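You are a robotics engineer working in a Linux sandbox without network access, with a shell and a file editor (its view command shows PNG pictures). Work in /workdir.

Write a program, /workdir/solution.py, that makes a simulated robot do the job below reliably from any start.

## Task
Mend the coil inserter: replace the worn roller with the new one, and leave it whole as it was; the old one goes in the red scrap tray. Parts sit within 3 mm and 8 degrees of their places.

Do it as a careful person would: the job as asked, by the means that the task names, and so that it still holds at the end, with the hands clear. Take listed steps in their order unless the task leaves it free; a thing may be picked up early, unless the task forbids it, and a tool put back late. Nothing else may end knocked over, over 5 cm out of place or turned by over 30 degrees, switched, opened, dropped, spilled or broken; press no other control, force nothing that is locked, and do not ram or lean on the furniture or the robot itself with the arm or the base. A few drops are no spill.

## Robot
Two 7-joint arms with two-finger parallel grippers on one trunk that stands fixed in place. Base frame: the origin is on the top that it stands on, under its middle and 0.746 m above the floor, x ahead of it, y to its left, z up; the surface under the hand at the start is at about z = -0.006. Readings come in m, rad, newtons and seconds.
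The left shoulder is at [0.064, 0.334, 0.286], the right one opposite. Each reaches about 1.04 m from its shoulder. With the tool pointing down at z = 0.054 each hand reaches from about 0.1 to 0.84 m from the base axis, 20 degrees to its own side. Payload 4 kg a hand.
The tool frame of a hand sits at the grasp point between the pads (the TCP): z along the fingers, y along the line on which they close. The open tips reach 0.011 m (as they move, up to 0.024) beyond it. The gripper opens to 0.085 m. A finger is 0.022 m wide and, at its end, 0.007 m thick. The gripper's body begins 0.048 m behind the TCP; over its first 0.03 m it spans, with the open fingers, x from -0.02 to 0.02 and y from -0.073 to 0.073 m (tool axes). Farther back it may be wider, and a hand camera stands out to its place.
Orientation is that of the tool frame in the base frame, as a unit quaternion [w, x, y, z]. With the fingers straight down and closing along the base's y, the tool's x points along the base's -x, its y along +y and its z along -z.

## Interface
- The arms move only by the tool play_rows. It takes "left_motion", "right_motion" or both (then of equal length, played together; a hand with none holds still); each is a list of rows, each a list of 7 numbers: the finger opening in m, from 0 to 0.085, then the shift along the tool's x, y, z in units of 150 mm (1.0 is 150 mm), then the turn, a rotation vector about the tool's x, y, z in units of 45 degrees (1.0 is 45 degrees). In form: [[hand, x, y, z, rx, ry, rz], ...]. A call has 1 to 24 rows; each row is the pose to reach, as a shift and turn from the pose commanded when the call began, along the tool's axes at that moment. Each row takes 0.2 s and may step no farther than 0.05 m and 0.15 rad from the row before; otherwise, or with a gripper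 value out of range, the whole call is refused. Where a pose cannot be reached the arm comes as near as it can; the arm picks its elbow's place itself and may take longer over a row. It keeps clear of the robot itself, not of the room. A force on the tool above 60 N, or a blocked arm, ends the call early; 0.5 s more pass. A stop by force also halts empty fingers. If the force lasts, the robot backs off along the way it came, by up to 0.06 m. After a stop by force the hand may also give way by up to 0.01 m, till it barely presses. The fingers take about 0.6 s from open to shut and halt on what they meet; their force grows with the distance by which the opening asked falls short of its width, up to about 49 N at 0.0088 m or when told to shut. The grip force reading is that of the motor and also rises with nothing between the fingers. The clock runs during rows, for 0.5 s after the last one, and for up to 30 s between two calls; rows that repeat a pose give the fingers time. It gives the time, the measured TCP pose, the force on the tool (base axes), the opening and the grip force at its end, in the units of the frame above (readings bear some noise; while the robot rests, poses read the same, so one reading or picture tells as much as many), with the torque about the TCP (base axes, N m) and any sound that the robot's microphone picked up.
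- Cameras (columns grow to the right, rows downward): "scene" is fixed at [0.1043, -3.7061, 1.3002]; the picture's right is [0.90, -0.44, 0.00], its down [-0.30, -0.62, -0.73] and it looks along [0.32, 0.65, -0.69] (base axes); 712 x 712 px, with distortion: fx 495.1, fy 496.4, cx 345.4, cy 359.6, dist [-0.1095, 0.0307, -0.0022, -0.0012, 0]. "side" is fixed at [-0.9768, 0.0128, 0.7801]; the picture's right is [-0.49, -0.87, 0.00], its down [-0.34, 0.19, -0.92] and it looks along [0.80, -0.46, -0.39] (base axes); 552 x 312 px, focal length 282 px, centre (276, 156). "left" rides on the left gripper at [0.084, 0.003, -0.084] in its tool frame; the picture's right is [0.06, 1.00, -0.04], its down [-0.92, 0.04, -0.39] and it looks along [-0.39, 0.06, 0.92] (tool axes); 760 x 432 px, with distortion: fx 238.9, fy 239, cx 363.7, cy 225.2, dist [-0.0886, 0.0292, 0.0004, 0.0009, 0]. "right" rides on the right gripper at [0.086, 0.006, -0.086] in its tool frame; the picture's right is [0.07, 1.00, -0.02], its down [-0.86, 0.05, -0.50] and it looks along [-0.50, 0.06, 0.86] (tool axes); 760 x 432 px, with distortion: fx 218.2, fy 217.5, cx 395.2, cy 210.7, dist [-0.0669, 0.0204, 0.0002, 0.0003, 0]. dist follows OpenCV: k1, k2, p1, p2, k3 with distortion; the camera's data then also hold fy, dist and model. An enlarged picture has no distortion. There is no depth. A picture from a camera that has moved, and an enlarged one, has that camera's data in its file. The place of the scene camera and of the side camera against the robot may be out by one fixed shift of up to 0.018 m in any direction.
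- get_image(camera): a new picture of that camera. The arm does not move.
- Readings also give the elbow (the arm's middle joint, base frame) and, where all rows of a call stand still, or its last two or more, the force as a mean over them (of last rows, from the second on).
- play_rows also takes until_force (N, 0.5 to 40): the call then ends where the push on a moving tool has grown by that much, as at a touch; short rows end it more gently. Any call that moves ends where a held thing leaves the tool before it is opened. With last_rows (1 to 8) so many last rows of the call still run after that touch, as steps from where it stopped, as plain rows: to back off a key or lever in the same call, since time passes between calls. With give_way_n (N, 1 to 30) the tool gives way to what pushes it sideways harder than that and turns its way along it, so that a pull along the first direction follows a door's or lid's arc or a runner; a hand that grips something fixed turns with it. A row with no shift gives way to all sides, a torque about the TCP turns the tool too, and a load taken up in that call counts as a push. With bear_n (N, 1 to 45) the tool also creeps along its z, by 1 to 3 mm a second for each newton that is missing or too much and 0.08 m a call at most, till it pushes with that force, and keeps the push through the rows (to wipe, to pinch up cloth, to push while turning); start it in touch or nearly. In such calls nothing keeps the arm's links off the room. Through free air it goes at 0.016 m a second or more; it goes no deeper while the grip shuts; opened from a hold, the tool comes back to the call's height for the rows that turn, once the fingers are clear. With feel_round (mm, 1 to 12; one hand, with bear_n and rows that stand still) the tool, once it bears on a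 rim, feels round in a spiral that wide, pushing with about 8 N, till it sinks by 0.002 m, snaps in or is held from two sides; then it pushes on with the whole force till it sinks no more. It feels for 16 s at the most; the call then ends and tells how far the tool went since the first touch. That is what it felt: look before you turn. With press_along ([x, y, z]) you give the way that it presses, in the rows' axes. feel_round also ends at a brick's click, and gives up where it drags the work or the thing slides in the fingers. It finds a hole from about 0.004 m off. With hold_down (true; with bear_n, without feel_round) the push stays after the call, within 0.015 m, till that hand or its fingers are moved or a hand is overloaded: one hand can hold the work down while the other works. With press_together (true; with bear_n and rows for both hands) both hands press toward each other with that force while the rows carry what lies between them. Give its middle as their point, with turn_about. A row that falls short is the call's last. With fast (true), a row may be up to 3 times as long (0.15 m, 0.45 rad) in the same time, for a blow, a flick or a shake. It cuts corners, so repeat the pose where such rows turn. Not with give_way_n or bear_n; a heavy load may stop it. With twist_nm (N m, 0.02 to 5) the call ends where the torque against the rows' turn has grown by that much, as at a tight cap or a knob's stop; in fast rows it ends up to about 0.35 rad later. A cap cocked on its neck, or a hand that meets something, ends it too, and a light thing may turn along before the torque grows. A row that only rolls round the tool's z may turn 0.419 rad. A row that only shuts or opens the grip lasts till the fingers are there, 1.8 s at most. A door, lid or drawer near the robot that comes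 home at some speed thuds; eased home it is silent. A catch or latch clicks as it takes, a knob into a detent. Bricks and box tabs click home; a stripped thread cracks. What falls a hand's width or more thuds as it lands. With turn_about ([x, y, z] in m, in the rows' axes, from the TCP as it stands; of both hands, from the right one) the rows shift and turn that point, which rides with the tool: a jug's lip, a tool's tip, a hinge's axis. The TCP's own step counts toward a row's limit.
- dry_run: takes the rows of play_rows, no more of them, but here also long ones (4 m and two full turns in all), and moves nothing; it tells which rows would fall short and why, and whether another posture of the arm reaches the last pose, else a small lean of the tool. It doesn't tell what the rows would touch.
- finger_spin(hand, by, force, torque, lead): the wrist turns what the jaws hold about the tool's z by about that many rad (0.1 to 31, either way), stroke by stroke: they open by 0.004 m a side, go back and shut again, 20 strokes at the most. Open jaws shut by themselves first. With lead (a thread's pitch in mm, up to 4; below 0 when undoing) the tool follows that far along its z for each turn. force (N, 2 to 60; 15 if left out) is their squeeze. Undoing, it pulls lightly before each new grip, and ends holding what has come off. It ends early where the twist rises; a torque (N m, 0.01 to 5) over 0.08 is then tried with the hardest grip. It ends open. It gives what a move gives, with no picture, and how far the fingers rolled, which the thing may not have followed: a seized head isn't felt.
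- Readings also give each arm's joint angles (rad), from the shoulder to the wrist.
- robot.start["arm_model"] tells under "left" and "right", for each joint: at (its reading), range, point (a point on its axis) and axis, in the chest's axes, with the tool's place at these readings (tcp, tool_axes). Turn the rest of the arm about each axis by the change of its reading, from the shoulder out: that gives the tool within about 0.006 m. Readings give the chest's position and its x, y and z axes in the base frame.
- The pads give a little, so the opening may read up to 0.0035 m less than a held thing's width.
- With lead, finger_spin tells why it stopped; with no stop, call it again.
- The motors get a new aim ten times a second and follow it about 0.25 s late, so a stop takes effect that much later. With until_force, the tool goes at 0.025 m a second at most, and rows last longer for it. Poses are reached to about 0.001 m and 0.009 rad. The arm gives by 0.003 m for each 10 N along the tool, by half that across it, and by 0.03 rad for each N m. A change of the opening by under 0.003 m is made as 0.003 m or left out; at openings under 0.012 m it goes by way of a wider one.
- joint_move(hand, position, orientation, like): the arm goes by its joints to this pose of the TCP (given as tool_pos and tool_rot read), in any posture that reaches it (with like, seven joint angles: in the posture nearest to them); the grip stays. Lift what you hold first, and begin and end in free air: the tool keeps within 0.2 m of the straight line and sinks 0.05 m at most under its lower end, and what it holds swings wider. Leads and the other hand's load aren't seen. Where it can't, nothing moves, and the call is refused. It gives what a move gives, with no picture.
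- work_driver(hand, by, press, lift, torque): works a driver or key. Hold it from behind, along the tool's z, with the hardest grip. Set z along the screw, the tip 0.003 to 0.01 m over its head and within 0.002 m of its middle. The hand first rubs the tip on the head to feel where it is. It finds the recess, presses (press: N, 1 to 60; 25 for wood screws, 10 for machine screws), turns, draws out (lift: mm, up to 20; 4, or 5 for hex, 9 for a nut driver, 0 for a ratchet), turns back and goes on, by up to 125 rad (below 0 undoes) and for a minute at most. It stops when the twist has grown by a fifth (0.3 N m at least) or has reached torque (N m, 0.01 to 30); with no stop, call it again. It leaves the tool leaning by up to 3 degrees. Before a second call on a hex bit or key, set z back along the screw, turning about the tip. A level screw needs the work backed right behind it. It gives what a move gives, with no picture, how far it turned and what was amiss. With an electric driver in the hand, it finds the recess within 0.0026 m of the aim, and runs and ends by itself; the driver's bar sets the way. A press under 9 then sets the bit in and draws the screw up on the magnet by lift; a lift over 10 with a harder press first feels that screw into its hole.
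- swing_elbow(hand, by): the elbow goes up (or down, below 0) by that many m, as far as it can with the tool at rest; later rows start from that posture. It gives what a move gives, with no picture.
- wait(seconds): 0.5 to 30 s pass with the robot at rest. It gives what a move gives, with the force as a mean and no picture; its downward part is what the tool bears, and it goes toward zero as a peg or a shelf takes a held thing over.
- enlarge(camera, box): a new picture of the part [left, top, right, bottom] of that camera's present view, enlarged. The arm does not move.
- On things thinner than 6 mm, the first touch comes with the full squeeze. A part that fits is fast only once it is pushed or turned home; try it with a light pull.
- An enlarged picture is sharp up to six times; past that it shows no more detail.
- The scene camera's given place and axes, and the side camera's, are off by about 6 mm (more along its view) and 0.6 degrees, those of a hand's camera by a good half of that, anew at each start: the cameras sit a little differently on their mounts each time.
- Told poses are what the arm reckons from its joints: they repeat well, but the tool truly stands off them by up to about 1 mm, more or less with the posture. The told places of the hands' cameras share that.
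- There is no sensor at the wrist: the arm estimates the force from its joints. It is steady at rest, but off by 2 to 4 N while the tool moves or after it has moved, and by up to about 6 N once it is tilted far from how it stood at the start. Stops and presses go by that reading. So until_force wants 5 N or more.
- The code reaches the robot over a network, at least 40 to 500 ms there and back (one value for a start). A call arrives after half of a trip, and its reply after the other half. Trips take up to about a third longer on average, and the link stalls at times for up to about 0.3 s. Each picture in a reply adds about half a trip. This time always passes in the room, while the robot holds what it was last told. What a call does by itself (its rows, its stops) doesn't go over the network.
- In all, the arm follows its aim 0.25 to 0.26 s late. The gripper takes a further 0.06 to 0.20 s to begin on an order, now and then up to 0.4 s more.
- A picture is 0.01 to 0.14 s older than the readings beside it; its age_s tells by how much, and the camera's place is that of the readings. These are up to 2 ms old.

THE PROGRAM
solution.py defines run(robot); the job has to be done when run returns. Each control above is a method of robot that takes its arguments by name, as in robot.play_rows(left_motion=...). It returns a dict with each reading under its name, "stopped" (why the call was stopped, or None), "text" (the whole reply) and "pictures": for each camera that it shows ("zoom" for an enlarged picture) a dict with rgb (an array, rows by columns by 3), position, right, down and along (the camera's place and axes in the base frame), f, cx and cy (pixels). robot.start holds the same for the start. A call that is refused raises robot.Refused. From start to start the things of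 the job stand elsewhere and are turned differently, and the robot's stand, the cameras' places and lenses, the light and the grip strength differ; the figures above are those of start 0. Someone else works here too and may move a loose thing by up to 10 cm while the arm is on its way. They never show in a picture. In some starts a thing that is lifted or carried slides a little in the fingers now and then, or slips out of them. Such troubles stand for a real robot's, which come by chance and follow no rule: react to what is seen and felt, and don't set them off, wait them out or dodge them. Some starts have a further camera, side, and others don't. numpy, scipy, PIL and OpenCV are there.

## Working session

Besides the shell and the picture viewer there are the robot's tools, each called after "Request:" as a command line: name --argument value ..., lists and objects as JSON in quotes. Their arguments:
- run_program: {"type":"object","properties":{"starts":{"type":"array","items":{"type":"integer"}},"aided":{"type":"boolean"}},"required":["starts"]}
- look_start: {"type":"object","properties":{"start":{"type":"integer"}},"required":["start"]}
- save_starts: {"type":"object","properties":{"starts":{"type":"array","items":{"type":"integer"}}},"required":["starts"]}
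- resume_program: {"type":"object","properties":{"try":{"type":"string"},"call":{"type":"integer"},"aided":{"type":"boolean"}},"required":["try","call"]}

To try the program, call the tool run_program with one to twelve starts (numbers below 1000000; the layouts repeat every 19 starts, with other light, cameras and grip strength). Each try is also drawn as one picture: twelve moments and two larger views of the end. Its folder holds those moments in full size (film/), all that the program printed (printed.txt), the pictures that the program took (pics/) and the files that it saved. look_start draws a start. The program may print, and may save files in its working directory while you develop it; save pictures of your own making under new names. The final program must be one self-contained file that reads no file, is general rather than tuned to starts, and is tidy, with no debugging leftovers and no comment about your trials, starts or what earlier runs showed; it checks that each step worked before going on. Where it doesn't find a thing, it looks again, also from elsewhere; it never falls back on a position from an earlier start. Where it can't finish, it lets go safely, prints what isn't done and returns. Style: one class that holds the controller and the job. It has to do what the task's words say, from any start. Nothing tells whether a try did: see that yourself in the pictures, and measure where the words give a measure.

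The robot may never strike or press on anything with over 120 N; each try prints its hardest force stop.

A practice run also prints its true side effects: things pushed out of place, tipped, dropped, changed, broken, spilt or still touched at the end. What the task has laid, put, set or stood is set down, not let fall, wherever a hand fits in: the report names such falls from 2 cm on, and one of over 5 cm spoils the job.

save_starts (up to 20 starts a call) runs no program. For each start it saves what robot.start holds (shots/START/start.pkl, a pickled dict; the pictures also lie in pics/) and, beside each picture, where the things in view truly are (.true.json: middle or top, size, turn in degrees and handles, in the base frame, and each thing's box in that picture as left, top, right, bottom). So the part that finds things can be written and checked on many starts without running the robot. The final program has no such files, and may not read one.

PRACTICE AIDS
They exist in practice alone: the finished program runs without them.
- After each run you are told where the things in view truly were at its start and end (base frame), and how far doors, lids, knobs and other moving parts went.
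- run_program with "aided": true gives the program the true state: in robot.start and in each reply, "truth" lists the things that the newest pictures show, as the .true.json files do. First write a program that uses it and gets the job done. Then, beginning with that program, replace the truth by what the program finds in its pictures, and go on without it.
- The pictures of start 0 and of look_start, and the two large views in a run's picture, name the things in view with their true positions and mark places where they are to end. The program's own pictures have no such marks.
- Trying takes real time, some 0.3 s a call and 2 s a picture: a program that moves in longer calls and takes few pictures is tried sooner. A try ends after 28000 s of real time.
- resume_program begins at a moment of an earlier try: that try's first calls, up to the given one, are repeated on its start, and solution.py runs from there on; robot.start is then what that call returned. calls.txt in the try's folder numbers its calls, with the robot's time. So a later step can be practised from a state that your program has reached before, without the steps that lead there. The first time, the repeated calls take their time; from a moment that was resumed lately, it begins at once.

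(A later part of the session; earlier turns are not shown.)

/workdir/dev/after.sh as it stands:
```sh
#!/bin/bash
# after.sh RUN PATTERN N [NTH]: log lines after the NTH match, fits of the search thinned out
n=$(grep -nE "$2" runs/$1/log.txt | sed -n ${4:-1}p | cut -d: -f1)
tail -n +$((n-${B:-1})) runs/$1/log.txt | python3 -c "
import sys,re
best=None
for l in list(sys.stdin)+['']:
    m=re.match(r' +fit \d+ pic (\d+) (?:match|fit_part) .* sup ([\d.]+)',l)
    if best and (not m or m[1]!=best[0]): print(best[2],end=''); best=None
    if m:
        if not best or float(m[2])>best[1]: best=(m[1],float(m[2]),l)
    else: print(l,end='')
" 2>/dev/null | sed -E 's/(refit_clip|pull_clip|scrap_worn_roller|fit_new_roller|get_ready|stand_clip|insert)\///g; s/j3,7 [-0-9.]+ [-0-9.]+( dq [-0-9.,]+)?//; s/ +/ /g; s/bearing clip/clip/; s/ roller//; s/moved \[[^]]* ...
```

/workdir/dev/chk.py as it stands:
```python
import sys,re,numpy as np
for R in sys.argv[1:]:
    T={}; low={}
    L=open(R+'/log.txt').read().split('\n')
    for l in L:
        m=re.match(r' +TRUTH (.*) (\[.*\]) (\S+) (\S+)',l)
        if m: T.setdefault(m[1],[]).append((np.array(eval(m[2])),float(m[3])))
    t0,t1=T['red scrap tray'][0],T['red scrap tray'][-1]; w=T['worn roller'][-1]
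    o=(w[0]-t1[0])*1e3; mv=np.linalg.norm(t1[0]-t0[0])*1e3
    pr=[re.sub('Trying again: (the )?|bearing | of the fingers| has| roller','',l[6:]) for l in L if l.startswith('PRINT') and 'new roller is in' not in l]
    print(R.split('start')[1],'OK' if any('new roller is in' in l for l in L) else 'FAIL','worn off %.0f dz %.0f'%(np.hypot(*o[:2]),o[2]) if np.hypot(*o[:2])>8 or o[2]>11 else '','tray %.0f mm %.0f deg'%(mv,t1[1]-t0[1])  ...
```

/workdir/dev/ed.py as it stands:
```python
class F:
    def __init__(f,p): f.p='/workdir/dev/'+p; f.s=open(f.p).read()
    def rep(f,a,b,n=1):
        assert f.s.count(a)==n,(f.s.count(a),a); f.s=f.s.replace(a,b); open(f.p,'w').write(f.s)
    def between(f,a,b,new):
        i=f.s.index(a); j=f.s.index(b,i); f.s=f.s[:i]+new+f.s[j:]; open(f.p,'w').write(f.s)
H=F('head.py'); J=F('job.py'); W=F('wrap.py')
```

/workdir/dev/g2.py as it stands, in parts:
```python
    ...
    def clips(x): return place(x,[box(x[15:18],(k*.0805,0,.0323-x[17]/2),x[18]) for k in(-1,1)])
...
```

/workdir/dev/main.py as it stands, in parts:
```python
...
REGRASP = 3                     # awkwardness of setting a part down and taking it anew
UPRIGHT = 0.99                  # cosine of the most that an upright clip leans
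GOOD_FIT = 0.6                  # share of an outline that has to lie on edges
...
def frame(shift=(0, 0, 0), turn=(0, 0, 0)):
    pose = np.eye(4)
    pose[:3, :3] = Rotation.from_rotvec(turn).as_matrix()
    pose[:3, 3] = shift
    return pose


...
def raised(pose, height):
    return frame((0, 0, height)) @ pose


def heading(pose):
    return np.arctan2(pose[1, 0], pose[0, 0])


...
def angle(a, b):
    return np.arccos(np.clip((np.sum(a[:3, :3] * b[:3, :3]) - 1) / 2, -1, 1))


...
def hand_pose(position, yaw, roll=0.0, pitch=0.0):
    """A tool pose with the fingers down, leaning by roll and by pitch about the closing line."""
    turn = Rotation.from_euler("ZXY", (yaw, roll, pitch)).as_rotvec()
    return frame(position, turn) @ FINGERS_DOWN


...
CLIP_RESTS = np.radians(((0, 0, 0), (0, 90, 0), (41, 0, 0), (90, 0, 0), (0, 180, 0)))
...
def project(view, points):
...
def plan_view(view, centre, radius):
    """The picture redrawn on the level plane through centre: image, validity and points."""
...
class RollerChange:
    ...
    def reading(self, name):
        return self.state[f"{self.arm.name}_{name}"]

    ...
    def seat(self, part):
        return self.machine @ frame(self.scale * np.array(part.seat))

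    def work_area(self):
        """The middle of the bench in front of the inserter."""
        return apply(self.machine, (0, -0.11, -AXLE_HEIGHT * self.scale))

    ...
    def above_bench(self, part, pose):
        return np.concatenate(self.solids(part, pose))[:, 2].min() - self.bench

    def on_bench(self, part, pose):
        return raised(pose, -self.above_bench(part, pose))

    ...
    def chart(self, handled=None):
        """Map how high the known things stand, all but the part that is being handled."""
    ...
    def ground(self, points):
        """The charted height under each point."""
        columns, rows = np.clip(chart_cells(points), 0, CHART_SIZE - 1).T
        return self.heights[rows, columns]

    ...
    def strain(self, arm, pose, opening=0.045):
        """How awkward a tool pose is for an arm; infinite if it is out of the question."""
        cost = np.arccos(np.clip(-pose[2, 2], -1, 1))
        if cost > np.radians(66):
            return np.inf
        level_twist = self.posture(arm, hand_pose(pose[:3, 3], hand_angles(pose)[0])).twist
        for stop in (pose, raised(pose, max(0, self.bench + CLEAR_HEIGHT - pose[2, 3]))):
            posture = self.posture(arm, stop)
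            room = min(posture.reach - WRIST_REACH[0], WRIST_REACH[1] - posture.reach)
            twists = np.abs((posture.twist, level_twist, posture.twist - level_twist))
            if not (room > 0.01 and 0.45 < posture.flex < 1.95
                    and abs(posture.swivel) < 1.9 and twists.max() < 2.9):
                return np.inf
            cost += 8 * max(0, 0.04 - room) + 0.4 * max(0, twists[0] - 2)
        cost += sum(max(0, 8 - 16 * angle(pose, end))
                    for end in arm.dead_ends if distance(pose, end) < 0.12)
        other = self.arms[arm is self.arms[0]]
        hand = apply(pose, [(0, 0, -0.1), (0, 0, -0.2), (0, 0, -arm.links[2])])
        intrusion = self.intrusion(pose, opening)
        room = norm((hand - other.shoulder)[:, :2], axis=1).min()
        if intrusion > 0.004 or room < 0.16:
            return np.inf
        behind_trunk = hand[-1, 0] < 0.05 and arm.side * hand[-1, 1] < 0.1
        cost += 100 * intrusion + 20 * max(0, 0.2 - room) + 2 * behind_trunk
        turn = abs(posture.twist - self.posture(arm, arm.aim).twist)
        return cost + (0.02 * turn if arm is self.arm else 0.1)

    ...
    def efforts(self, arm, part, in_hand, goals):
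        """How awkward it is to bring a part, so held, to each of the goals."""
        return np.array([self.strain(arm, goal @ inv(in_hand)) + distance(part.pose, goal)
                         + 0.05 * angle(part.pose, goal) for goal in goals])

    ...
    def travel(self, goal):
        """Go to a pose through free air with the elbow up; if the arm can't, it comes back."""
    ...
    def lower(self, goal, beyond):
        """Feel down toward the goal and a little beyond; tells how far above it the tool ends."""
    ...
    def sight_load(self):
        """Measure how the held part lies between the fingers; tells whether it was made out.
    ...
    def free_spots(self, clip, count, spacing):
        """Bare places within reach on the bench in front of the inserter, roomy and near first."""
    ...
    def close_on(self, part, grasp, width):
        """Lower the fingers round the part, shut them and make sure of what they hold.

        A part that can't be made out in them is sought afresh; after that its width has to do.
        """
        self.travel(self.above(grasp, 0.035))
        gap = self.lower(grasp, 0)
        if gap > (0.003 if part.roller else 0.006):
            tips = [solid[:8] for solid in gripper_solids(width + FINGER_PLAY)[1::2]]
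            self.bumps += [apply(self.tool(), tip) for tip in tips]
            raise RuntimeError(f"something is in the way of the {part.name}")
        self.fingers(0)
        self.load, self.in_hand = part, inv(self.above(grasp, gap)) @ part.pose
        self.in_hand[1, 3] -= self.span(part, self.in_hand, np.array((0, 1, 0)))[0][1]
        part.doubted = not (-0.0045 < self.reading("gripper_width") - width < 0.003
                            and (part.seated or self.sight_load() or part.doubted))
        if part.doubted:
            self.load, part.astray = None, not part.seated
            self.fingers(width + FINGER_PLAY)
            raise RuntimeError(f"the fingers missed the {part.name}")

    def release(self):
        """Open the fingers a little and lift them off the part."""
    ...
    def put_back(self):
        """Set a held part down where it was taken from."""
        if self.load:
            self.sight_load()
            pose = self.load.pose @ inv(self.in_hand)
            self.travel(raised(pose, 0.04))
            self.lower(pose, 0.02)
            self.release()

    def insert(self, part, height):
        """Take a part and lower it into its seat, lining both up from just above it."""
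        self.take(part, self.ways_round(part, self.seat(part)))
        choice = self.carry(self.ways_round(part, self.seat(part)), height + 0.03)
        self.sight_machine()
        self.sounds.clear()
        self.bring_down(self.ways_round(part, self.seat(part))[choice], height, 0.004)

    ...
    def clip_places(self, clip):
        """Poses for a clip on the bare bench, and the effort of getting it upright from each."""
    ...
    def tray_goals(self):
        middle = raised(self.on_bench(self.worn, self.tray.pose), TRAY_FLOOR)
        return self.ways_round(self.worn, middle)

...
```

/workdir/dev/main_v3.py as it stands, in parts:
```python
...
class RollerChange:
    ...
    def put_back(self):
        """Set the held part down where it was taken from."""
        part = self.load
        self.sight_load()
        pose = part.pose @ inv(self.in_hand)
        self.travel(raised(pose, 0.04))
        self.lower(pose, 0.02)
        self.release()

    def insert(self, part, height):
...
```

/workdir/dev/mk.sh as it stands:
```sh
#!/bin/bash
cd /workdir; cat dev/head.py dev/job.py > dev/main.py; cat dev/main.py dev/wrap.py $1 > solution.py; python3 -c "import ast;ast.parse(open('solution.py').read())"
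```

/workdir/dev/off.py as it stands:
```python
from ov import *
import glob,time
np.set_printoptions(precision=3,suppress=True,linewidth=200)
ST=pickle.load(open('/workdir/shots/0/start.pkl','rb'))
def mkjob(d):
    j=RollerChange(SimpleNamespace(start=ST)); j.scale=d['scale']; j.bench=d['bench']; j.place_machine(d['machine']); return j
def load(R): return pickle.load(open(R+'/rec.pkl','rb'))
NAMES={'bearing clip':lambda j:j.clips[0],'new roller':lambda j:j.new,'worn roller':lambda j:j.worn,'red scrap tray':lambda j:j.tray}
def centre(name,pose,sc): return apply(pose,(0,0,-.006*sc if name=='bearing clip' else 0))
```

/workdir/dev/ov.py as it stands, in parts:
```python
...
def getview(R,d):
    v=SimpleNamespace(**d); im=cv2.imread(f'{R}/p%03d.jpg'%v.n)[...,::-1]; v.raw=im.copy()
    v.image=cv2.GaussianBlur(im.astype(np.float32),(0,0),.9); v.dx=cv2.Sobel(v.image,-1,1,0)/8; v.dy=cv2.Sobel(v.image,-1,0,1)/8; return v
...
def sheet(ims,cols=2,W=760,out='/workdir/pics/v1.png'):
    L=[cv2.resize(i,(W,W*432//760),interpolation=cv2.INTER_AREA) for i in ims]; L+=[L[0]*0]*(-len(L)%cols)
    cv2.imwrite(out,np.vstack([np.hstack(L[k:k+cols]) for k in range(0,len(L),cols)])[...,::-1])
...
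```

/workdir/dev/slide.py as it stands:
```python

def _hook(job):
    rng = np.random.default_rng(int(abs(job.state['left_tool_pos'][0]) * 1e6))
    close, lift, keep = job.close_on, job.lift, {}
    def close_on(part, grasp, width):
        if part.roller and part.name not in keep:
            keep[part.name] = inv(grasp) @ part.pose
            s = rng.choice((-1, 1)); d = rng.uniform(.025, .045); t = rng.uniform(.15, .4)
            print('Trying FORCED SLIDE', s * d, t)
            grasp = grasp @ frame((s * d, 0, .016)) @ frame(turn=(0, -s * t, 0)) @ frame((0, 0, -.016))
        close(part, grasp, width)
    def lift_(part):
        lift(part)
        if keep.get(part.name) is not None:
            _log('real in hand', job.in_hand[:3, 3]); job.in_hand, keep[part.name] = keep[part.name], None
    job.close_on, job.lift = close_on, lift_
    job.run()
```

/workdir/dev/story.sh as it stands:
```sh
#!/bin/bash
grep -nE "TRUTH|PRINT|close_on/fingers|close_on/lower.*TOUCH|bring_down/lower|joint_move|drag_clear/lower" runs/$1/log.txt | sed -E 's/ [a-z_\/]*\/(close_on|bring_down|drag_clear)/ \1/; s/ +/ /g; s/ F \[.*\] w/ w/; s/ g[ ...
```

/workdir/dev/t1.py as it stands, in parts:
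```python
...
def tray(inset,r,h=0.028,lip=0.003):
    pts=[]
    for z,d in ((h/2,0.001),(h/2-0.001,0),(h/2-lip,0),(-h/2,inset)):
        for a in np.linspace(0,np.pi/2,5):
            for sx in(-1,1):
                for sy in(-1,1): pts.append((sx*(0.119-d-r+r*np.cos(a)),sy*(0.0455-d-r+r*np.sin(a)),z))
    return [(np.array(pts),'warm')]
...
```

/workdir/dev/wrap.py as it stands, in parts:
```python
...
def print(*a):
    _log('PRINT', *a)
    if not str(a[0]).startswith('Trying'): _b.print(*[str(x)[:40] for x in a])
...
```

```bash
cd /workdir; python3 dev/chk.py runs/030*; B=2 W=190 dev/after.sh 030_start152 "FORCED SLIDE" 45 2
```

```text
148 OK   arm fell short of its goal; Trying FORCED SLIDE 0.03537551880533283 0.30026527622774657; Trying FORCED SLIDE 0.04194624952909161 0.31223276378910847; something is in the way of the new
149 OK   Trying FORCED SLIDE 0.030198143522285947 0.36346419307765854; Trying FORCED SLIDE -0.02951985629198281 0.2672122419494325
150 OK   Trying FORCED SLIDE 0.03657565459567791 0.37680470604657396; Trying FORCED SLIDE -0.03746116838613014 0.339437358356352
151 OK   Trying FORCED SLIDE -0.030808635897655912 0.38941157946285443; Trying FORCED SLIDE -0.03812452411082048 0.2332011740330475
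152 FAIL   Trying FORCED SLIDE 0.02633569088649218 0.2800011058547027; Trying FORCED SLIDE -0.04010717960106741 0.3498377090113455; new can't be brought to its place; new can't be brought to its place; new can't be brought to its place; arm fell short of its goal; new ca
153 OK   Trying FORCED SLIDE 0.03648913328013334 0.2385897470180285; Trying FORCED SLIDE -0.03217338425626029 0.22535211976616148
 fit 165 pic 33 fit_part new sup 0.54 vis 0.77 [0.2215 -0.2593 0.0123] 0.4deg ERR [45.5 -28.3 1.3]
PRINT Trying FORCED SLIDE -0.04010717960106741 0.3498377090113455
95 163s take/close_on/close_on/travel l [0.1492, -0.1862, 0.0628] [148 24 20] F [-1 -1 1] w 0.0428 g0 
96 166s take/close_on/close_on/lower l [0.1409, -0.1995, 0.0282] [148 24 20] F [-1 -1 2] w 0.0428 g0 
97 167s take/close_on/close_on/fingers l [0.1408, -0.1994, 0.0282] [148 24 20] F [-1 -1 2] w 0.0336 g47 
 fit 167 pic 34 fit_part new sup 0.81 vis 1.00 [0.1754 -0.2309 0.0108] 0.1deg ERR [-0.6 0.1 -0.2]
99 170s take/lift/rise l [0.1407, -0.2, 0.0523] [148 24 20] F [-2 0 -2] w 0.0336 g47 
real in hand [0.0366 0.0003 0.0338]
 TRUTH new [0.176, -0.231, 0.034] 148.0 1
 fit 212 pic 35 fit_part new sup 0.86 vis 0.87 [0.175 -0.231 0.0344] 0.9deg ERR [-1. 0. 0.4]
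PRINT Trying again: the new can't be brought to its place
101 176s back_off/rise l [0.1407, -0.1999, 0.1536] [148 24 20] F [-1 0 -1] w 0.0336 g47 
 TRUTH new [0.175, -0.231, 0.136] 148.0 1
 fit 258 pic 36 fit_part new sup 0.84 vis 1.00 [0.1745 -0.2312 0.1356] 7.5deg ERR [-0.5 -0.2 -0.4]
PRINT Trying again: the new can't be brought to its place
103 178s back_off/rise l [0.1403, -0.1998, 0.1539] [148 24 20] F [-1 0 -1] w 0.0336 g47 
 fit 272 pic 37 fit_part new sup 0.84 vis 1.00 [0.1745 -0.2311 0.1359] 0.2deg ERR [-0.5 -0.1 -0.1]
PRINT Trying again: the new can't be brought to its place
105 180s back_off/rise l [0.1401, -0.1997, 0.1555] [148 24 20] F [-1 0 -1] w 0.0336 g47 
 fit 307 pic 38 fit_part new sup 0.84 vis 1.00 [0.1747 -0.231 0.1376] 0.1deg ERR [-0.3 0. -0.4]
107 184s put_back/travel l [0.1415, -0.1993, 0.1605] [77 0 0] F [2 0 -2] w 0.0336 g47 {'left hand out of reach, approached as far as the arm can': 'row 15 (row 15: the arm would meet the oth
108 186s put_back/travel/retrace l [0.1412, -0.1994, 0.1605] [77 0 0] F [3 0 -1] w 0.0336 g47 {'left hand out of reach, approached as far as the arm can': 'row 4 (row 4: the arm would meet t
PRINT Trying again: the arm fell short of its goal
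109 187s back_off/rise l [0.1412, -0.1994, 0.1605] [77 0 0] F [3 0 -1] w 0.0336 g47 
 TRUTH new [0.133, -0.235, 0.124] 77.0 35
 fit 342 pic 39 fit_part new sup 0.82 vis 1.00 [0.1331 -0.2336 0.1249] 2.0deg ERR [0.1 1.4 0.9]
PRINT Trying again: the new can't be brought to its place
111 188s back_off/rise l [0.1412, -0.1994, 0.1605] [77 0 0] F [3 0 -1] w 0.0336 g46 
 fit 377 pic 40 fit_part new sup 0.82 vis 1.00 [0.133 -0.2338 0.1248] 0.2deg ERR [0. 1.2 0.8]
PRINT Trying again: the new can't be brought to its place
113 190s back_off/rise l [0.1412, -0.1994, 0.1605] [77 0 0] F [3 0 -1] w 0.0336 g47 
 fit 412 pic 41 fit_part new sup 0.80 vis 1.00 [0.1331 -0.2338 0.1249] 0.1deg ERR [0.1 1.2 0.9]
115 192s put_back/travel l [0.1412, -0.1994, 0.1605] [77 0 0] F [3 0 -1] w 0.0336 g47 {'left hand out of reach, approached as far as the arm can': 'row 1 (row 1: the arm would meet the other
116 194s put_back/travel/retrace l [0.1412, -0.1994, 0.1605] [77 0 0] F [3 0 -1] w 0.0336 g46 
PRINT Trying again: the arm fell short of its goal
117 194s back_off/rise l [0.1412, -0.1994, 0.1605] [77 0 0] F [3 0 -1] w 0.0336 g47 
 fit 461 pic 42 fit_part new sup 0.81 vis 1.00 [0.133 -0.2338 0.1249] 6.8deg ERR [0. 1.2 0.9]
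PRINT Trying again: the new can't be brought to its place
119 196s back_off/rise l [0.1412, -0.1994, 0.1605] [77 0 0] F [3 0 -1] w 0.0336 g46 
 fit 496 pic 43 fit_part new sup 0.82 vis 1.00 [0.1331 -0.2338 0.1249] 6.8deg ERR [0.1 1.2 0.9]
PRINT Trying again: the new can't be brought to its place
121 198s back_off/rise l [0.1412, -0.1994, 0.1606] [77 0 0] F [3 0 -1] w 0.0336 g47 
 fit 531 pic 44 fit_part new sup 0.82 vis 1.00 [0.1329 -0.2338 0.1249] 6.8deg ERR [-0.1 1.2 0.9]
123 200s put_back/travel l [0.1411, -0.1994, 0.1606] [77 0 0] F [3 0 -1] w 0.0336 g47 {'left hand out of reach, approached as far as the arm can': 'row 1 (row 1: the arm would meet the other
124 201s put_back/travel/retrace l [0.1411, -0.1994, 0.1606] [77 0 0] F [3 0 -1] w 0.0336 g47 
```

```bash
cd /workdir/dev; cat > /tmp/e.py <<'E'
from ed import *
J.rep('''        """Set a held part down where it was taken from."""
        if self.load:
            self.sight_load()
            pose = self.load.pose @ inv(self.in_hand)
            self.travel(raised(pose, 0.04))
            self.lower(pose, 0.02)
            self.release()
''','''        """Set a held part down where it was taken from or, failing that, right below."""
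        if not self.load:
            return
        self.sight_load()
        pose = self.load.pose @ inv(self.in_hand)
        if self.strain(self.arm, pose, self.reading("gripper_width")) < DEAD_END:
            self.travel(raised(pose, 0.04))
        else:
            pose = raised(self.arm.aim, -self.above_bench(self.load, self.arm.aim @ self.in_hand))
        self.lower(pose, 0.02)
        self.release()
''')
J.rep('''        self.sight_load()
        costs = self.efforts(self.arm, self.load, self.in_hand, goals) + detours
        if costs.min() == np.inf:
            raise RuntimeError(f"the {self.load.name} can't be brought to its place")
''','''        part = self.load
        self.sight_load()
        costs = self.efforts(self.arm, part, self.in_hand, goals) + detours
        if costs.min() == np.inf:
            self.put_back()
            raise RuntimeError(f"the {part.name} can't be brought to its place as it is held")
''')
J.rep('''        cost += sum(max(0, 8 - 16 * angle(pose, end))
''','''        cost += sum(DEAD_END * max(0, 1 - 2 * angle(pose, end))
''')
H.rep('''UPRIGHT = 0.99 ''','''DEAD_END = 8                    # awkwardness of a pose that the arm has failed to reach
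UPRIGHT = 0.99 ''')
E
PYTHONPATH=. python3 /tmp/e.py; cd ..; dev/mk.sh dev/slide.py; B=6 W=250 dev/after.sh 030_start148 "fell short" 9; grep -n "107 184s" runs/030_start152/log.txt | cut -c1-420
```

```text
 fit 45 pic 20 fit_part clip sup 0.98 vis 1.00 [0.3251 -0.3348 0.1258] 0.5deg ERR [0.1 0.2 0.7]
66 134s clear_clip/park_clip/carry/travel r [0.2012, -0.1356, 0.0941] [-87 0 0] F [2 0 1] w 0.0365 g39 {'right hand out of reach, approached as far as the arm can': 'row 13 (row 13: joint 1 at its end (1 is at the shoulder); short by 0.015 m and 0.0 
67 136s clear_clip/park_clip/carry/travel/arrive r [0.2013, -0.1359, 0.0941] [-87 0 0] F [1 0 1] w 0.0365 g40 
68 140s clear_clip/park_clip/carry/travel/retrace r [0.3237, -0.3338, 0.145] [-87 0 -9] F [1 2 -1] w 0.0365 g40 
69 141s clear_clip/park_clip/carry/travel/untangle/rise r [0.3238, -0.334, 0.2272] [-87 0 -9] F [1 0 0] w 0.0365 g40 
70 147s clear_clip/park_clip/carry/travel/untangle joint_move r [0.3239, -0.3344, 0.227] [-87 0 -9] F [1 2 0] w 0.0365 g40 
PRINT Trying again: the arm fell short of its goal
71 148s back_off/rise r [0.324, -0.3343, 0.2282] [-87 0 -9] F [1 2 0] w 0.0365 g40 
72 151s clear_clip/park_clip/clip_places/free_spots/hover/travel r [0.2098, -0.2561, 0.2257] [-60 0 0] F [1 2 -1] w 0.0365 g40 
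434:107 184s put_back/travel  l [0.1415, -0.1993, 0.1605] [77  0  0] F [ 2  0 -2] w 0.0336 g47 j3,7 -0.2 0.3 dq -0.1,0.0,-0.2,0.0,0.1,-0.0,-0.1 {'left hand out of reach, approached as far as the arm can': 'row 15 (row 15: the arm would meet the other arm; short by 0.0 m and 0.157 rad)'}
```

Request:
run_program --starts '[152,154,155,156]' --aided true

```text
start 152: the program ran to its end; ended at 1127 s after 659 calls; force stops 0; side effects: none; picture: runs/031_start152/film.png
truly, at the start (base frame, m): new roller middle [0.176, -0.231, 0.011], turned 147.0 degrees; bearing clip middle [0.248, -0.077, 0.074], turned -57.0 degrees; bearing clip middle [0.335, -0.21, 0.074], turned -57.0 degrees; worn roller middle [0.291, -0.143, 0.055], turned -57.0 degrees; scrap tray top [0.365, -0.34, -0.002], turned -49.0 degrees; roller leaflet middle [0.437, 0.075, 0.119], turned -61.0 degrees; red scrap tray middle [0.365, -0.34, 0.007], turned -49.0 degrees; banded greyboard pack middle [0.752, -0.453, 0.021], turned -67.0 degrees; banded greyboard pack middle [0.751, -0.45, 0.003], turned -64.0 degrees
truly, at the end (base frame, m): new roller middle [0.291, -0.144, 0.055], turned 123.0 degrees; bearing clip middle [0.182, -0.121, 0.001], turned 33.0 degrees; bearing clip middle [0.219, -0.183, 0.007], turned -56.0 degrees; worn roller middle [0.367, -0.339, 0.014], turned 41.0 degrees; scrap tray top [0.365, -0.34, -0.002], turned -49.0 degrees; disc binding leaflet middle [0.214, 0.452, 0.119], turned -57.0 degrees; roller leaflet middle [0.437, 0.075, 0.119], turned -61.0 degrees; green binding disc middle [0.106, 0.184, 0.012], turned 33.0 degrees; red binding disc middle [0.075, 0.163, 0.012], turned 33.0 degrees; blue binding disc middle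 [0.044, 0.143, 0.012], turned 33.0 degrees
Stopped: it went wrong too often. Not do refit the first clip; refit the second c

start 154: the program ran to its end; ended at 250 s after 169 calls; force stops 0; side effects: none; picture: runs/031_start154/film.png
truly, at the start (base frame, m): new roller middle [0.105, -0.115, 0.009], turned 73.0 degrees; bearing clip middle [0.327, -0.08, 0.073], turned -45.0 degrees; bearing clip middle [0.439, -0.193, 0.073], turned -45.0 degrees; worn roller middle [0.383, -0.136, 0.054], turned -45.0 degrees; scrap tray top [0.46, -0.345, -0.004], turned -64.0 degrees; roller leaflet middle [0.538, 0.048, 0.123], turned -47.0 degrees; red scrap tray middle [0.46, -0.345, 0.007], turned -64.0 degrees
truly, at the end (base frame, m): new roller middle [0.382, -0.136, 0.054], turned 135.0 degrees; bearing clip middle [0.327, -0.08, 0.073], turned -46.0 degrees; bearing clip middle [0.439, -0.193, 0.073], turned -46.0 degrees; worn roller middle [0.459, -0.344, 0.013], turned -154.0 degrees; scrap tray top [0.46, -0.345, -0.004], turned -64.0 degrees; disc binding leaflet middle [0.189, 0.432, 0.123], turned -45.0 degrees; green binding disc middle [0.137, 0.148, 0.011], turned 45.0 degrees; red binding disc middle [0.11, 0.122, 0.011], turned 45.0 degrees; blue binding disc middle [0.083, 0.095, 0.011], turned 45.0 degrees; roller leaflet middle [0.538, 0.048, 0.123], turned -47.0 degrees
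The new roller is in, both clips are hom

start 155: the program ran to its end; ended at 268 s after 169 calls; force stops 0; side effects: none; picture: runs/031_start155/film.png
truly, at the start (base frame, m): new roller middle [0.169, -0.001, 0.015], turned -174.0 degrees; bearing clip middle [0.321, -0.022, 0.08], turned -89.0 degrees; bearing clip middle [0.324, -0.184, 0.08], turned -89.0 degrees; worn roller middle [0.322, -0.103, 0.061], turned -89.0 degrees; scrap tray top [0.283, -0.341, 0.002], turned -88.0 degrees; roller leaflet middle [0.585, -0.145, 0.138], turned -88.0 degrees; banded greyboard pack middle [0.522, -0.571, 0.025], turned -97.0 degrees; banded greyboard pack middle [0.523, -0.567, 0.007], turned -94.0 degrees; red scrap tray middle [0.283, -0.341, 0.013], turned -88.0 degrees; green binding disc middle [0.341, 0.272, 0.016], turned 1.0 degrees
truly, at the end (base frame, m): new roller middle [0.323, -0.101, 0.061], turned -89.0 degrees; bearing clip middle [0.321, -0.022, 0.08], turned -91.0 degrees; bearing clip middle [0.324, -0.184, 0.08], turned -89.0 degrees; worn roller middle [0.283, -0.342, 0.019], turned -178.0 degrees; scrap tray top [0.283, -0.341, 0.002], turned -88.0 degrees; punched pocket notebook middle [0.281, 0.602, 0.047], turned 1.0 degrees; red scrap tray middle [0.283, -0.341, 0.013], turned -88.0 degrees
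The new roller is in, both clips are hom

start 156: the program ran to its end; ended at 293 s after 173 calls; force stops 0; side effects: none; picture: runs/031_start156/film.png
truly, at the start (base frame, m): new roller middle [0.241, 0.007, 0.014], turned -99.0 degrees; bearing clip middle [0.328, 0.035, 0.081], turned -80.0 degrees; bearing clip middle [0.358, -0.128, 0.081], turned -80.0 degrees; worn roller middle [0.343, -0.047, 0.061], turned -80.0 degrees; scrap tray top [0.338, -0.303, 0.001], turned -77.0 degrees; roller leaflet middle [0.602, 0.009, 0.137], turned -79.0 degrees; red scrap tray middle [0.338, -0.303, 0.011], turned -77.0 degrees; green binding disc middle [0.304, 0.327, 0.016], turned 10.0 degrees; red binding disc middle [0.265, 0.32, 0.016], turned 10.0 degrees; blue binding disc middle [0.227, 0.313, 0.016], turned 10.0 degrees; yellow binding disc middle [0.188, 0.306, 0.016], turned 10.0 degrees
truly, at the end (base frame, m): new roller middle [0.343, -0.048, 0.061], turned -80.0 degrees; bearing clip middle [0.328, 0.035, 0.081], turned -79.0 degrees; bearing clip middle [0.358, -0.128, 0.081], turned -79.0 degrees; worn roller middle [0.337, -0.303, 0.018], turned -167.0 degrees; scrap tray top [0.338, -0.303, 0.001], turned -77.0 degrees; punched pocket notebook middle [0.187, 0.641, 0.048], turned 10.0 degrees
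The new roller is in, both clips are hom
```

```bash
cd /workdir; python3 dev/chk.py runs/031* | sed -E 's/Trying FORCED SLIDE [-0-9. ]*/FS/g'
```

```text
152 FAIL   FS; FS; new can't be brought to its place as it is held; fingers missed the clip; clip slipped out; fingers missed the clip; arm fell short of its 
154 OK   FS; FS; arm fell short of its goal
155 OK   FS; FS
156 OK   FS; FS
```

```bash
cd /workdir; dev/story.sh 031_start152 18 90 | cut -c1-90
```

```text
225: TRUTH new roller [0.176, -0.231, 0.033] 148.0 2
300:PRINT the new roller can't be brought to its place as it is held
303: TRUTH new roller [0.17, -0.24, 0.011] 148.0 38
313:106 close_on/fingers l [0.1733, -0.233, 0.0286] [148 24 0] w 0.0336
427:114 bring_down/lower l [0.2901, -0.1428, 0.0764] [124 -1 0] w 0.0333
431: TRUTH new roller [0.291, -0.144, 0.055] 123.0 56
443:123 close_on/fingers l [0.1795, -0.1422, 0.0324] [123 0 0] w 0.0
444:124 close_on/fingers l [0.1795, -0.1422, 0.0324] [123 0 0] w 0.0423
445:PRINT the fingers missed the clip
448: TRUTH clip [0.121, -0.09, 0.001] -84.0 90
492:140 close_on/fingers l [0.122, -0.0949, 0.0216] [96 0 0] w 0.0336
502:147 bring_down/lower l [0.1796, -0.1235, 0.0249] [78 0 -1] w 0.0336
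506: TRUTH clip [0.181, -0.118, 0.001] -102.0 90
516:161 close_on/fingers l [0.1798, -0.1236, 0.0223] [78 0 0] w 0.0336
526:168 bring_down/lower l [0.1194, -0.1238, 0.0224] [78 0 0] w 0.0336
530: TRUTH clip [0.12, -0.118, 0.001] -102.0 90
531: TRUTH clip [0.219, -0.183, 0.007] -56.0 0
542:183 close_on/fingers l [0.119, -0.1238, 0.0221] [78 0 0] w 0.0336
552:190 bring_down/lower l [0.1796, -0.104, 0.0223] [78 0 0] w 0.0336
556: TRUTH clip [0.181, -0.098, 0.001] -102.0 90
568:206 close_on/fingers l [0.1795, -0.1039, 0.0218] [78 0 0] w 0.0336
575:PRINT the clip has slipped out of the fingers
578: TRUTH clip [0.093, -0.2, 0.001] 66.0 90
621:225 close_on/fingers r [0.0742, -0.1892, 0.0223] [-24 0 -45] w 0.0151
622:226 close_on/fingers r [0.0742, -0.1892, 0.0223] [-24 0 -45] w 0.0347
623:PRINT the fingers missed the clip
626: TRUTH clip [0.1, -0.194, 0.001] 68.0 90
627: TRUTH clip [0.219, -0.183, 0.007] -56.0 0
671:242 close_on/fingers l [0.0992, -0.1967, 0.0221] [-112 0 -9] w 0.0336
681:249 bring_down/lower l [0.1419, -0.1223, 0.0222] [-147 0 -9] w 0.0336
685: TRUTH clip [0.144, -0.121, 0.001] 33.0 90
695:263 close_on/fingers l [0.1394, -0.1233, 0.0219] [33 0 0] w 0.0336
705:270 bring_down/lower l [0.238, -0.2447, 0.022] [33 0 -2] w 0.0336
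709: TRUTH clip [0.243, -0.242, 0.001] 33.0 90
719:284 close_on/fingers l [0.2386, -0.2449, 0.0224] [33 0 0] w 0.0336
729:291 bring_down/lower l [0.1202, -0.1034, 0.0227] [33 0 -1] w 0.0336
733: TRUTH clip [0.125, -0.1, 0.001] 33.0 90
734: TRUTH clip [0.219, -0.183, 0.007] -56.0 0
745:PRINT the arm fell short of its goal
754:PRINT the arm fell short of its goal
763:PRINT the arm fell short of its goal
772:PRINT the arm fell short of its goal
782:343 close_on/fingers l [0.1217, -0.1026, 0.0208] [33 0 0] w 0.0336
792:350 bring_down/lower l [0.182, -0.1223, 0.0206] [33 0 1] w 0.0336
796: TRUTH clip [0.185, -0.121, 0.001] 33.0 90
806:364 close_on/fingers l [0.1822, -0.1231, 0.0224] [33 0 0] w 0.0336
816:371 bring_down/lower l [0.1221, -0.1222, 0.0225] [33 0 -1] w 0.0336
820: TRUTH clip [0.125, -0.12, 0.001] 33.0 90
830:385 close_on/fingers l [0.122, -0.1228, 0.0219] [33 0 0] w 0.0336
840:392 bring_down/lower l [0.1813, -0.1025, 0.022] [33 0 -1] w 0.0336
844: TRUTH clip [0.185, -0.1, 0.001] 33.0 90
845: TRUTH clip [0.219, -0.183, 0.007] -56.0 0
859:410 close_on/fingers l [0.1824, -0.1028, 0.0223] [33 0 0] w 0.0336
869:417 bring_down/lower l [0.1221, -0.1027, 0.0223] [33 0 -1] w 0.0336
873: TRUTH clip [0.125, -0.1, 0.001] 33.0 90
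883:431 close_on/fingers l [0.1223, -0.1032, 0.022] [33 0 0] w 0.0336
893:438 bring_down/lower l [0.1823, -0.1226, 0.0223] [33 0 -4] w 0.0336
897: TRUTH clip [0.187, -0.12, 0.001] 34.0 90
899:PRINT the clip doesn't stay upright
909:453 close_on/fingers l [0.1829, -0.1218, 0.0218] [34 0 0] w 0.0336
919:460 bring_down/lower l [0.1211, -0.1226, 0.022] [34 0 0] w 0.0336
923: TRUTH clip [0.125, -0.12, 0.001] 34.0 90
924: TRUTH clip [0.219, -0.183, 0.007] -56.0 0
936:476 close_on/fingers l [0.1213, -0.1227, 0.0223] [34 0 0] w 0.0336
946:483 bring_down/lower l [0.1809, -0.1026, 0.0225] [34 0 -1] w 0.0336
950: TRUTH clip [0.185, -0.1, 0.001] 34.0 90
960:497 close_on/fingers l [0.1805, -0.1026, 0.0219] [34 0 0] w 0.0336
970:504 bring_down/lower l [0.1202, -0.1025, 0.022] [34 0 -1] w 0.0336
974: TRUTH clip [0.124, -0.1, 0.001] 34.0 90
984:518 close_on/fingers l [0.1202, -0.1024, 0.0219] [34 0 0] w 0.0336
994:525 bring_down/lower l [0.1808, -0.1229, 0.0221] [34 0 1] w 0.0336
998: TRUTH clip [0.184, -0.121, 0.001] 34.0 90
999: TRUTH clip [0.219, -0.183, 0.007] -56.0 0
1009:539 close_on/fingers l [0.1803, -0.1234, 0.0218] [34 0 0] w 0.0336
1019:546 bring_down/lower l [0.1206, -0.1027, 0.0252] [33 0 -1] w 0.0336
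1020:547 bring_down/lower l [0.1207, -0.1027, 0.0252] [33 0 -1] w 0.0336
1025:PRINT the clip doesn't stay upright
1035:562 close_on/fingers l [0.1198, -0.103, 0.022] [33 0 0] w 0.0336
1045:569 bring_down/lower l [0.1781, -0.124, 0.0223] [33 0 2] w 0.0336
1058:583 close_on/fingers l [0.1776, -0.1244, 0.0222] [33 0 0] w 0.0336
1068:590 bring_down/lower l [0.1184, -0.1038, 0.0219] [33 0 0] w 0.0336
1081:604 close_on/fingers l [0.1176, -0.1036, 0.0223] [33 0 0] w 0.0336
1091:611 bring_down/lower l [0.1781, -0.1234, 0.0251] [34 0 1] w 0.0336
1104:625 close_on/fingers l [0.1771, -0.1235, 0.0216] [33 0 0] w 0.0336
1114:632 bring_down/lower l [0.1174, -0.1041, 0.0217] [33 0 0] w 0.0336
1127:646 close_on/fingers l [0.1171, -0.103, 0.0223] [33 0 0] w 0.0336
1137:653 bring_down/lower l [0.178, -0.1236, 0.0226] [33 0 1] w 0.0336
1142:PRINT the clip doesn't stay upright
1143:PRINT Stopped: it went wrong too often. Not done: refit the first clip; refit the sec
```

```bash
cd /workdir; cat dev/w2.py; python3 - <<'E'
import pickle,sys
sys.path.insert(0,'dev')
rec,views=pickle.load(open('runs/031_start152/rec.pkl','rb'))
print([n for n,d in views.items() if 'free_spots' in d['where']])
E
sed -n 740,745p runs/031_start152/log.txt | cut -c1-420
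```

```text
from u2 import *
rng=np.random.default_rng(int(sys.argv[1])); N=int(sys.argv[2]); P=eval(sys.argv[3]); tot=collections.Counter(); t0=time.time(); worst=[]
for L,j in scenes():
    j.new.pose=j.seat(j.new); c=j.clips[0]; c.seated=False; n=0; out=[]
    while n<N:
        x,y=rng.uniform(-.17,.17),rng.uniform(-.2,-.05); k=rng.choice(5,p=P)
        pose=j.on_bench(c,j.machine@frame((x,y,0),(0,0,rng.uniform(0,6.3)))@frame(turn=CLIP_RESTS[k]))
        j.chart(c); Q=np.concatenate(j.solids(c,pose))
        if (j.ground(Q)>j.bench+.001).any(): continue
        n+=1; c.pose=pose; s=''
        for st in range(5):
            if c.pose[2,2]>.99 and not j.in_tray(c):
                s+='U' if j.plan_grasp(c,j.ways_round(c,j.seat(c)),0) else 'u!'; break
            goals,det=j.clip_places(c); pl=j.plan_grasp(c,goals,det)
            if pl is None: s+='D!'; break
            arm,g,w=pl; ih=inv(g)@c.pose; ch='xyz'[np.abs(ih[1,:3]).argmax()]; s+=ch.upper() if c.pose[2,2]<-.5 else ch
            c.pose=goals[np.argmin(j.efforts(arm,c,ih,goals)+det)]; worst.append(max(j.strain(arm,g,w+.009),j.strain(arm,c.pose@inv(ih))))
            c.pose=frame((*rng.normal(0,.0015,2),0))@c.pose
        else: s+='!'
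        tot[('up','side','lean','end','down')[k],s]+=1
        if '!' in s: out.append('%d:%s(%.0f,%.0f)'%(k,s,x*1e3,y*1e3))
    print(L,*out,end=' | ')
print(sorted(tot.items()),time.time()-t0,np.percentile(worst,[50,80,90,100]))
[13, 18, 43, 49, 55, 61, 68, 73, 79, 85, 91, 92, 93, 94, 95, 101, 107, 113, 119, 125, 131, 137, 143, 149, 155, 161, 167, 173, 179]
301 507s refit_clip/stand_clip/park_clip/take/switch_to/stand_by/travel  r [0.1359, -0.5466, 0.3654] [-160    0    0] F [1 1 0] w 0.0851 g0 j3,7 -2.3 0.4 dq -1.1,1.0,-2.3,-0.0,0.6,0.4,-1.1 
302 510s refit_clip/stand_clip/park_clip/take/switch_to/stand_by/travel swing_elbow r [0.1366, -0.5462, 0.3653] [-160    0    0] F [1 0 1] w 0.0851 g0 j3,7 -2.2 1.1 dq -1.8,0.6,-2.2,-0.0,0.3,0.1,-0.4 
303 515s refit_clip/stand_clip/park_clip/take/travel  l [0.1017, -0.1153, 0.1602] [-147    0   30] F [ 0 -1  1] w 0.0423 g0 j3,7 0.3 -2.3 dq 0.1,-0.0,0.3,0.0,-0.1,-0.1,0.1 {'left hand out of reach, approached as far as the arm can': 'row 23 (row 23: the arm would meet the other arm; short by 0.0 m and 0.105 rad)'}
304 520s refit_clip/stand_clip/park_clip/take/travel/retrace  l [0.2571, 0.2168, 0.3379] [85  0  0] F [-1 -2  0] w 0.0423 g0 j3,7 0.4 1.0 dq 0.4,-0.0,0.4,0.0,0.1,0.0,-0.1 
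305 521s refit_clip/stand_clip/park_clip/take/travel/retrace  l [0.2767, 0.2566, 0.3671] [70  0  0] F [-1 -1  1] w 0.0423 g0 j3,7 0.5 1.4 dq 0.7,-0.1,0.5,0.0,0.1,0.0,-0.2 
PRINT Trying again: the arm fell short of its goal
```

```bash
cd /workdir/dev; cat u2.py | head -24; cat > y1.py <<'E'
from off import *
R='/workdir/runs/031_start152'; rec,views=load(R)
def scene(n,cp,yaw):
    d=views[n]; j=mkjob(d); v=getview(R,d['view']); j.hover=lambda *a:True; j.look=lambda *a:v
    t=[r for r in rec if r['name']=='red scrap tray'][-1]['res']; j.tray.pose,j.tray.size,j.tray.astray=t['pose'],t['size'],False
    j.worn.pose=j.tray_goals()[0]; j.worn.seated=False; j.new.pose=j.seat(j.new); j.new.astray=False
    a,b=j.clips; a.seated=b.seated=False
    b.pose=j.on_bench(b,frame((.219,-.183,0),(0,0,np.radians(-56))))
    a.pose=j.on_bench(a,frame((*cp,0),(0,0,np.radians(yaw)))@frame(turn=CLIP_RESTS[1]))
    return j,a,v
if __name__=='__main__':
    j,c,v=scene(49,(.180,-.123),-102+180)
    print('spots',np.array(j.free_spots(c,16,.055))[:,:2].T)
    goals,det=j.clip_places(c)
    for g,d in zip(goals[1::5],det[1::5]):
        if d<30: print(g[:2,3],'up dir',round(np.degrees(np.arctan2(g[1,2],g[0,2]))),round(d,2),end=' | ')
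    im=(255*(v.raw/255.)**.7).astype(np.uint8)
    for p in project(v,np.array(j.free_spots(c,16,.055))): cv2.circle(im,tuple(int(x) for x in p),3,(0,255,0),-1)
    sheet([im],1,1100)
E
python3 y1.py
```

```text
from off import *
import collections,warnings; warnings.simplefilter('ignore')
def scenes():
    seen=set()
    for R in sorted(glob.glob('/workdir/runs/0*'))[::-1]:
        L=int(R.split('start')[1])%19
        if L in seen: continue
        try: rec,views=load(R)
        except Exception: continue
        ds=[d for d in views.values() if 'free_spots' in d['where'] and 'tool' in d]
        if not ds: continue
        d=ds[0]; j=mkjob(d)
        for nm in('new roller','red scrap tray'):
            r=[r for r in rec if r['name']==nm and 'find_loose' in r['where']]
            if not r: break
            n=r[-1]['views'][-1]['n']; r=max((x for x in r if x['views'][-1]['n']==n),key=lambda x:x['res']['support'])
            p=NAMES[nm](j); p.pose=r['res']['pose']; p.size=r['res']['size']; p.astray=False
        else:
            seen.add(L); v=getview(R,d['view']); j.look=lambda *a,v=v,**k:v; j.hover=lambda *a,**k:True
            yield L,j
if __name__=='__main__':
    rng=np.random.default_rng(int(sys.argv[1])); N=int(sys.argv[2]); tot=collections.Counter(); t0=time.time()
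    for L,j in scenes():
        c=j.clips[0]; c.seated=False; n=0; out=[]
spots [[ 0.239  0.119]
 [-0.243 -0.123]]
```

View /workdir/pics/v1.png

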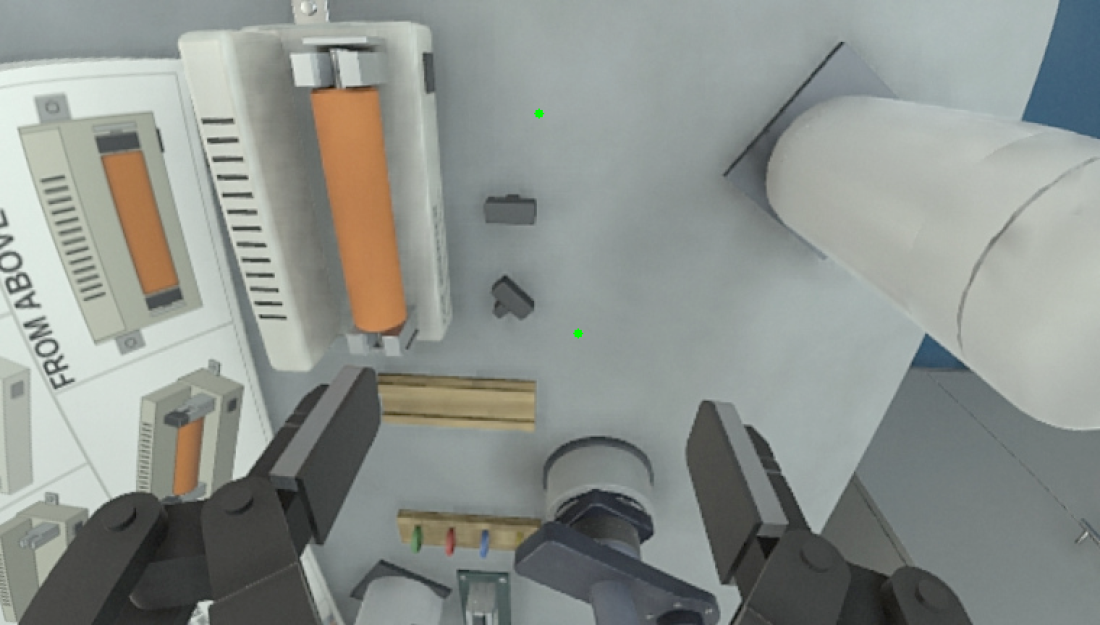

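```bash
cd /workdir/dev; cat > y2.py <<'E'
from y1 import *
j,c,v=scene(49,(.180,-.123),-102+180)
j.clips[1].astray=True; j.chart(c)
best=None
cands=[n for n,d in views.items() if 'locate' in d['where'] and d['view']['focal'][0]<300 and d['tool'][2,3]>.3]
print(cands)
C=np.array((.27,-.1,j.bench)); im=None
for n in cands[:3]+[49]:
    image,valid,grid=plan_view(getview(R,views[n]['view']),C,.45)
    im=image*0 if im is None else im; 
    if n==49: valid&=norm(grid-j.work_area(),axis=2)<.15
    im[valid]=image[valid]
im=cv2.resize((255*np.clip(im/255.,0,1)**.7).astype(np.uint8),None,fx=2,fy=2)
for x in np.arange(.06,.5,.04):
  for y in np.arange(-.5,.34,.04):
    p=np.array((x,y,j.bench))
    if j.ground(p[None])[0]>j.bench+.001: continue
    for a,col in zip(j.arms,((0,255,0),(255,0,255))):
      for yaw in heading(j.machine)+np.arange(8)*np.pi/4:
        for s in (1,-1):
          T=hand_pose(p+(0,0,.012),yaw,0,s*np.pi/4)@frame((0,0,-.022))
          if j.strain(a,T)<3:
            q=(p[:2]-C[:2]+.45)*1000+(2 if a.side>0 else -2); d=-T[:2,2]*22
            cv2.line(im,tuple(q.astype(int)),tuple((q+d*(1 if T[2,0]>0 else .5)).astype(int)),col,1 if T[2,0]>0 else 3)
cv2.imwrite('/workdir/pics/v1.png',np.ascontiguousarray(im.transpose(1,0,2)[::-1,::-1][120:800])[...,::-1])
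E
time python3 y2.py
```

```text
[]
real	0m1.431s
user	0m1.739s
sys	0m0.072s
```

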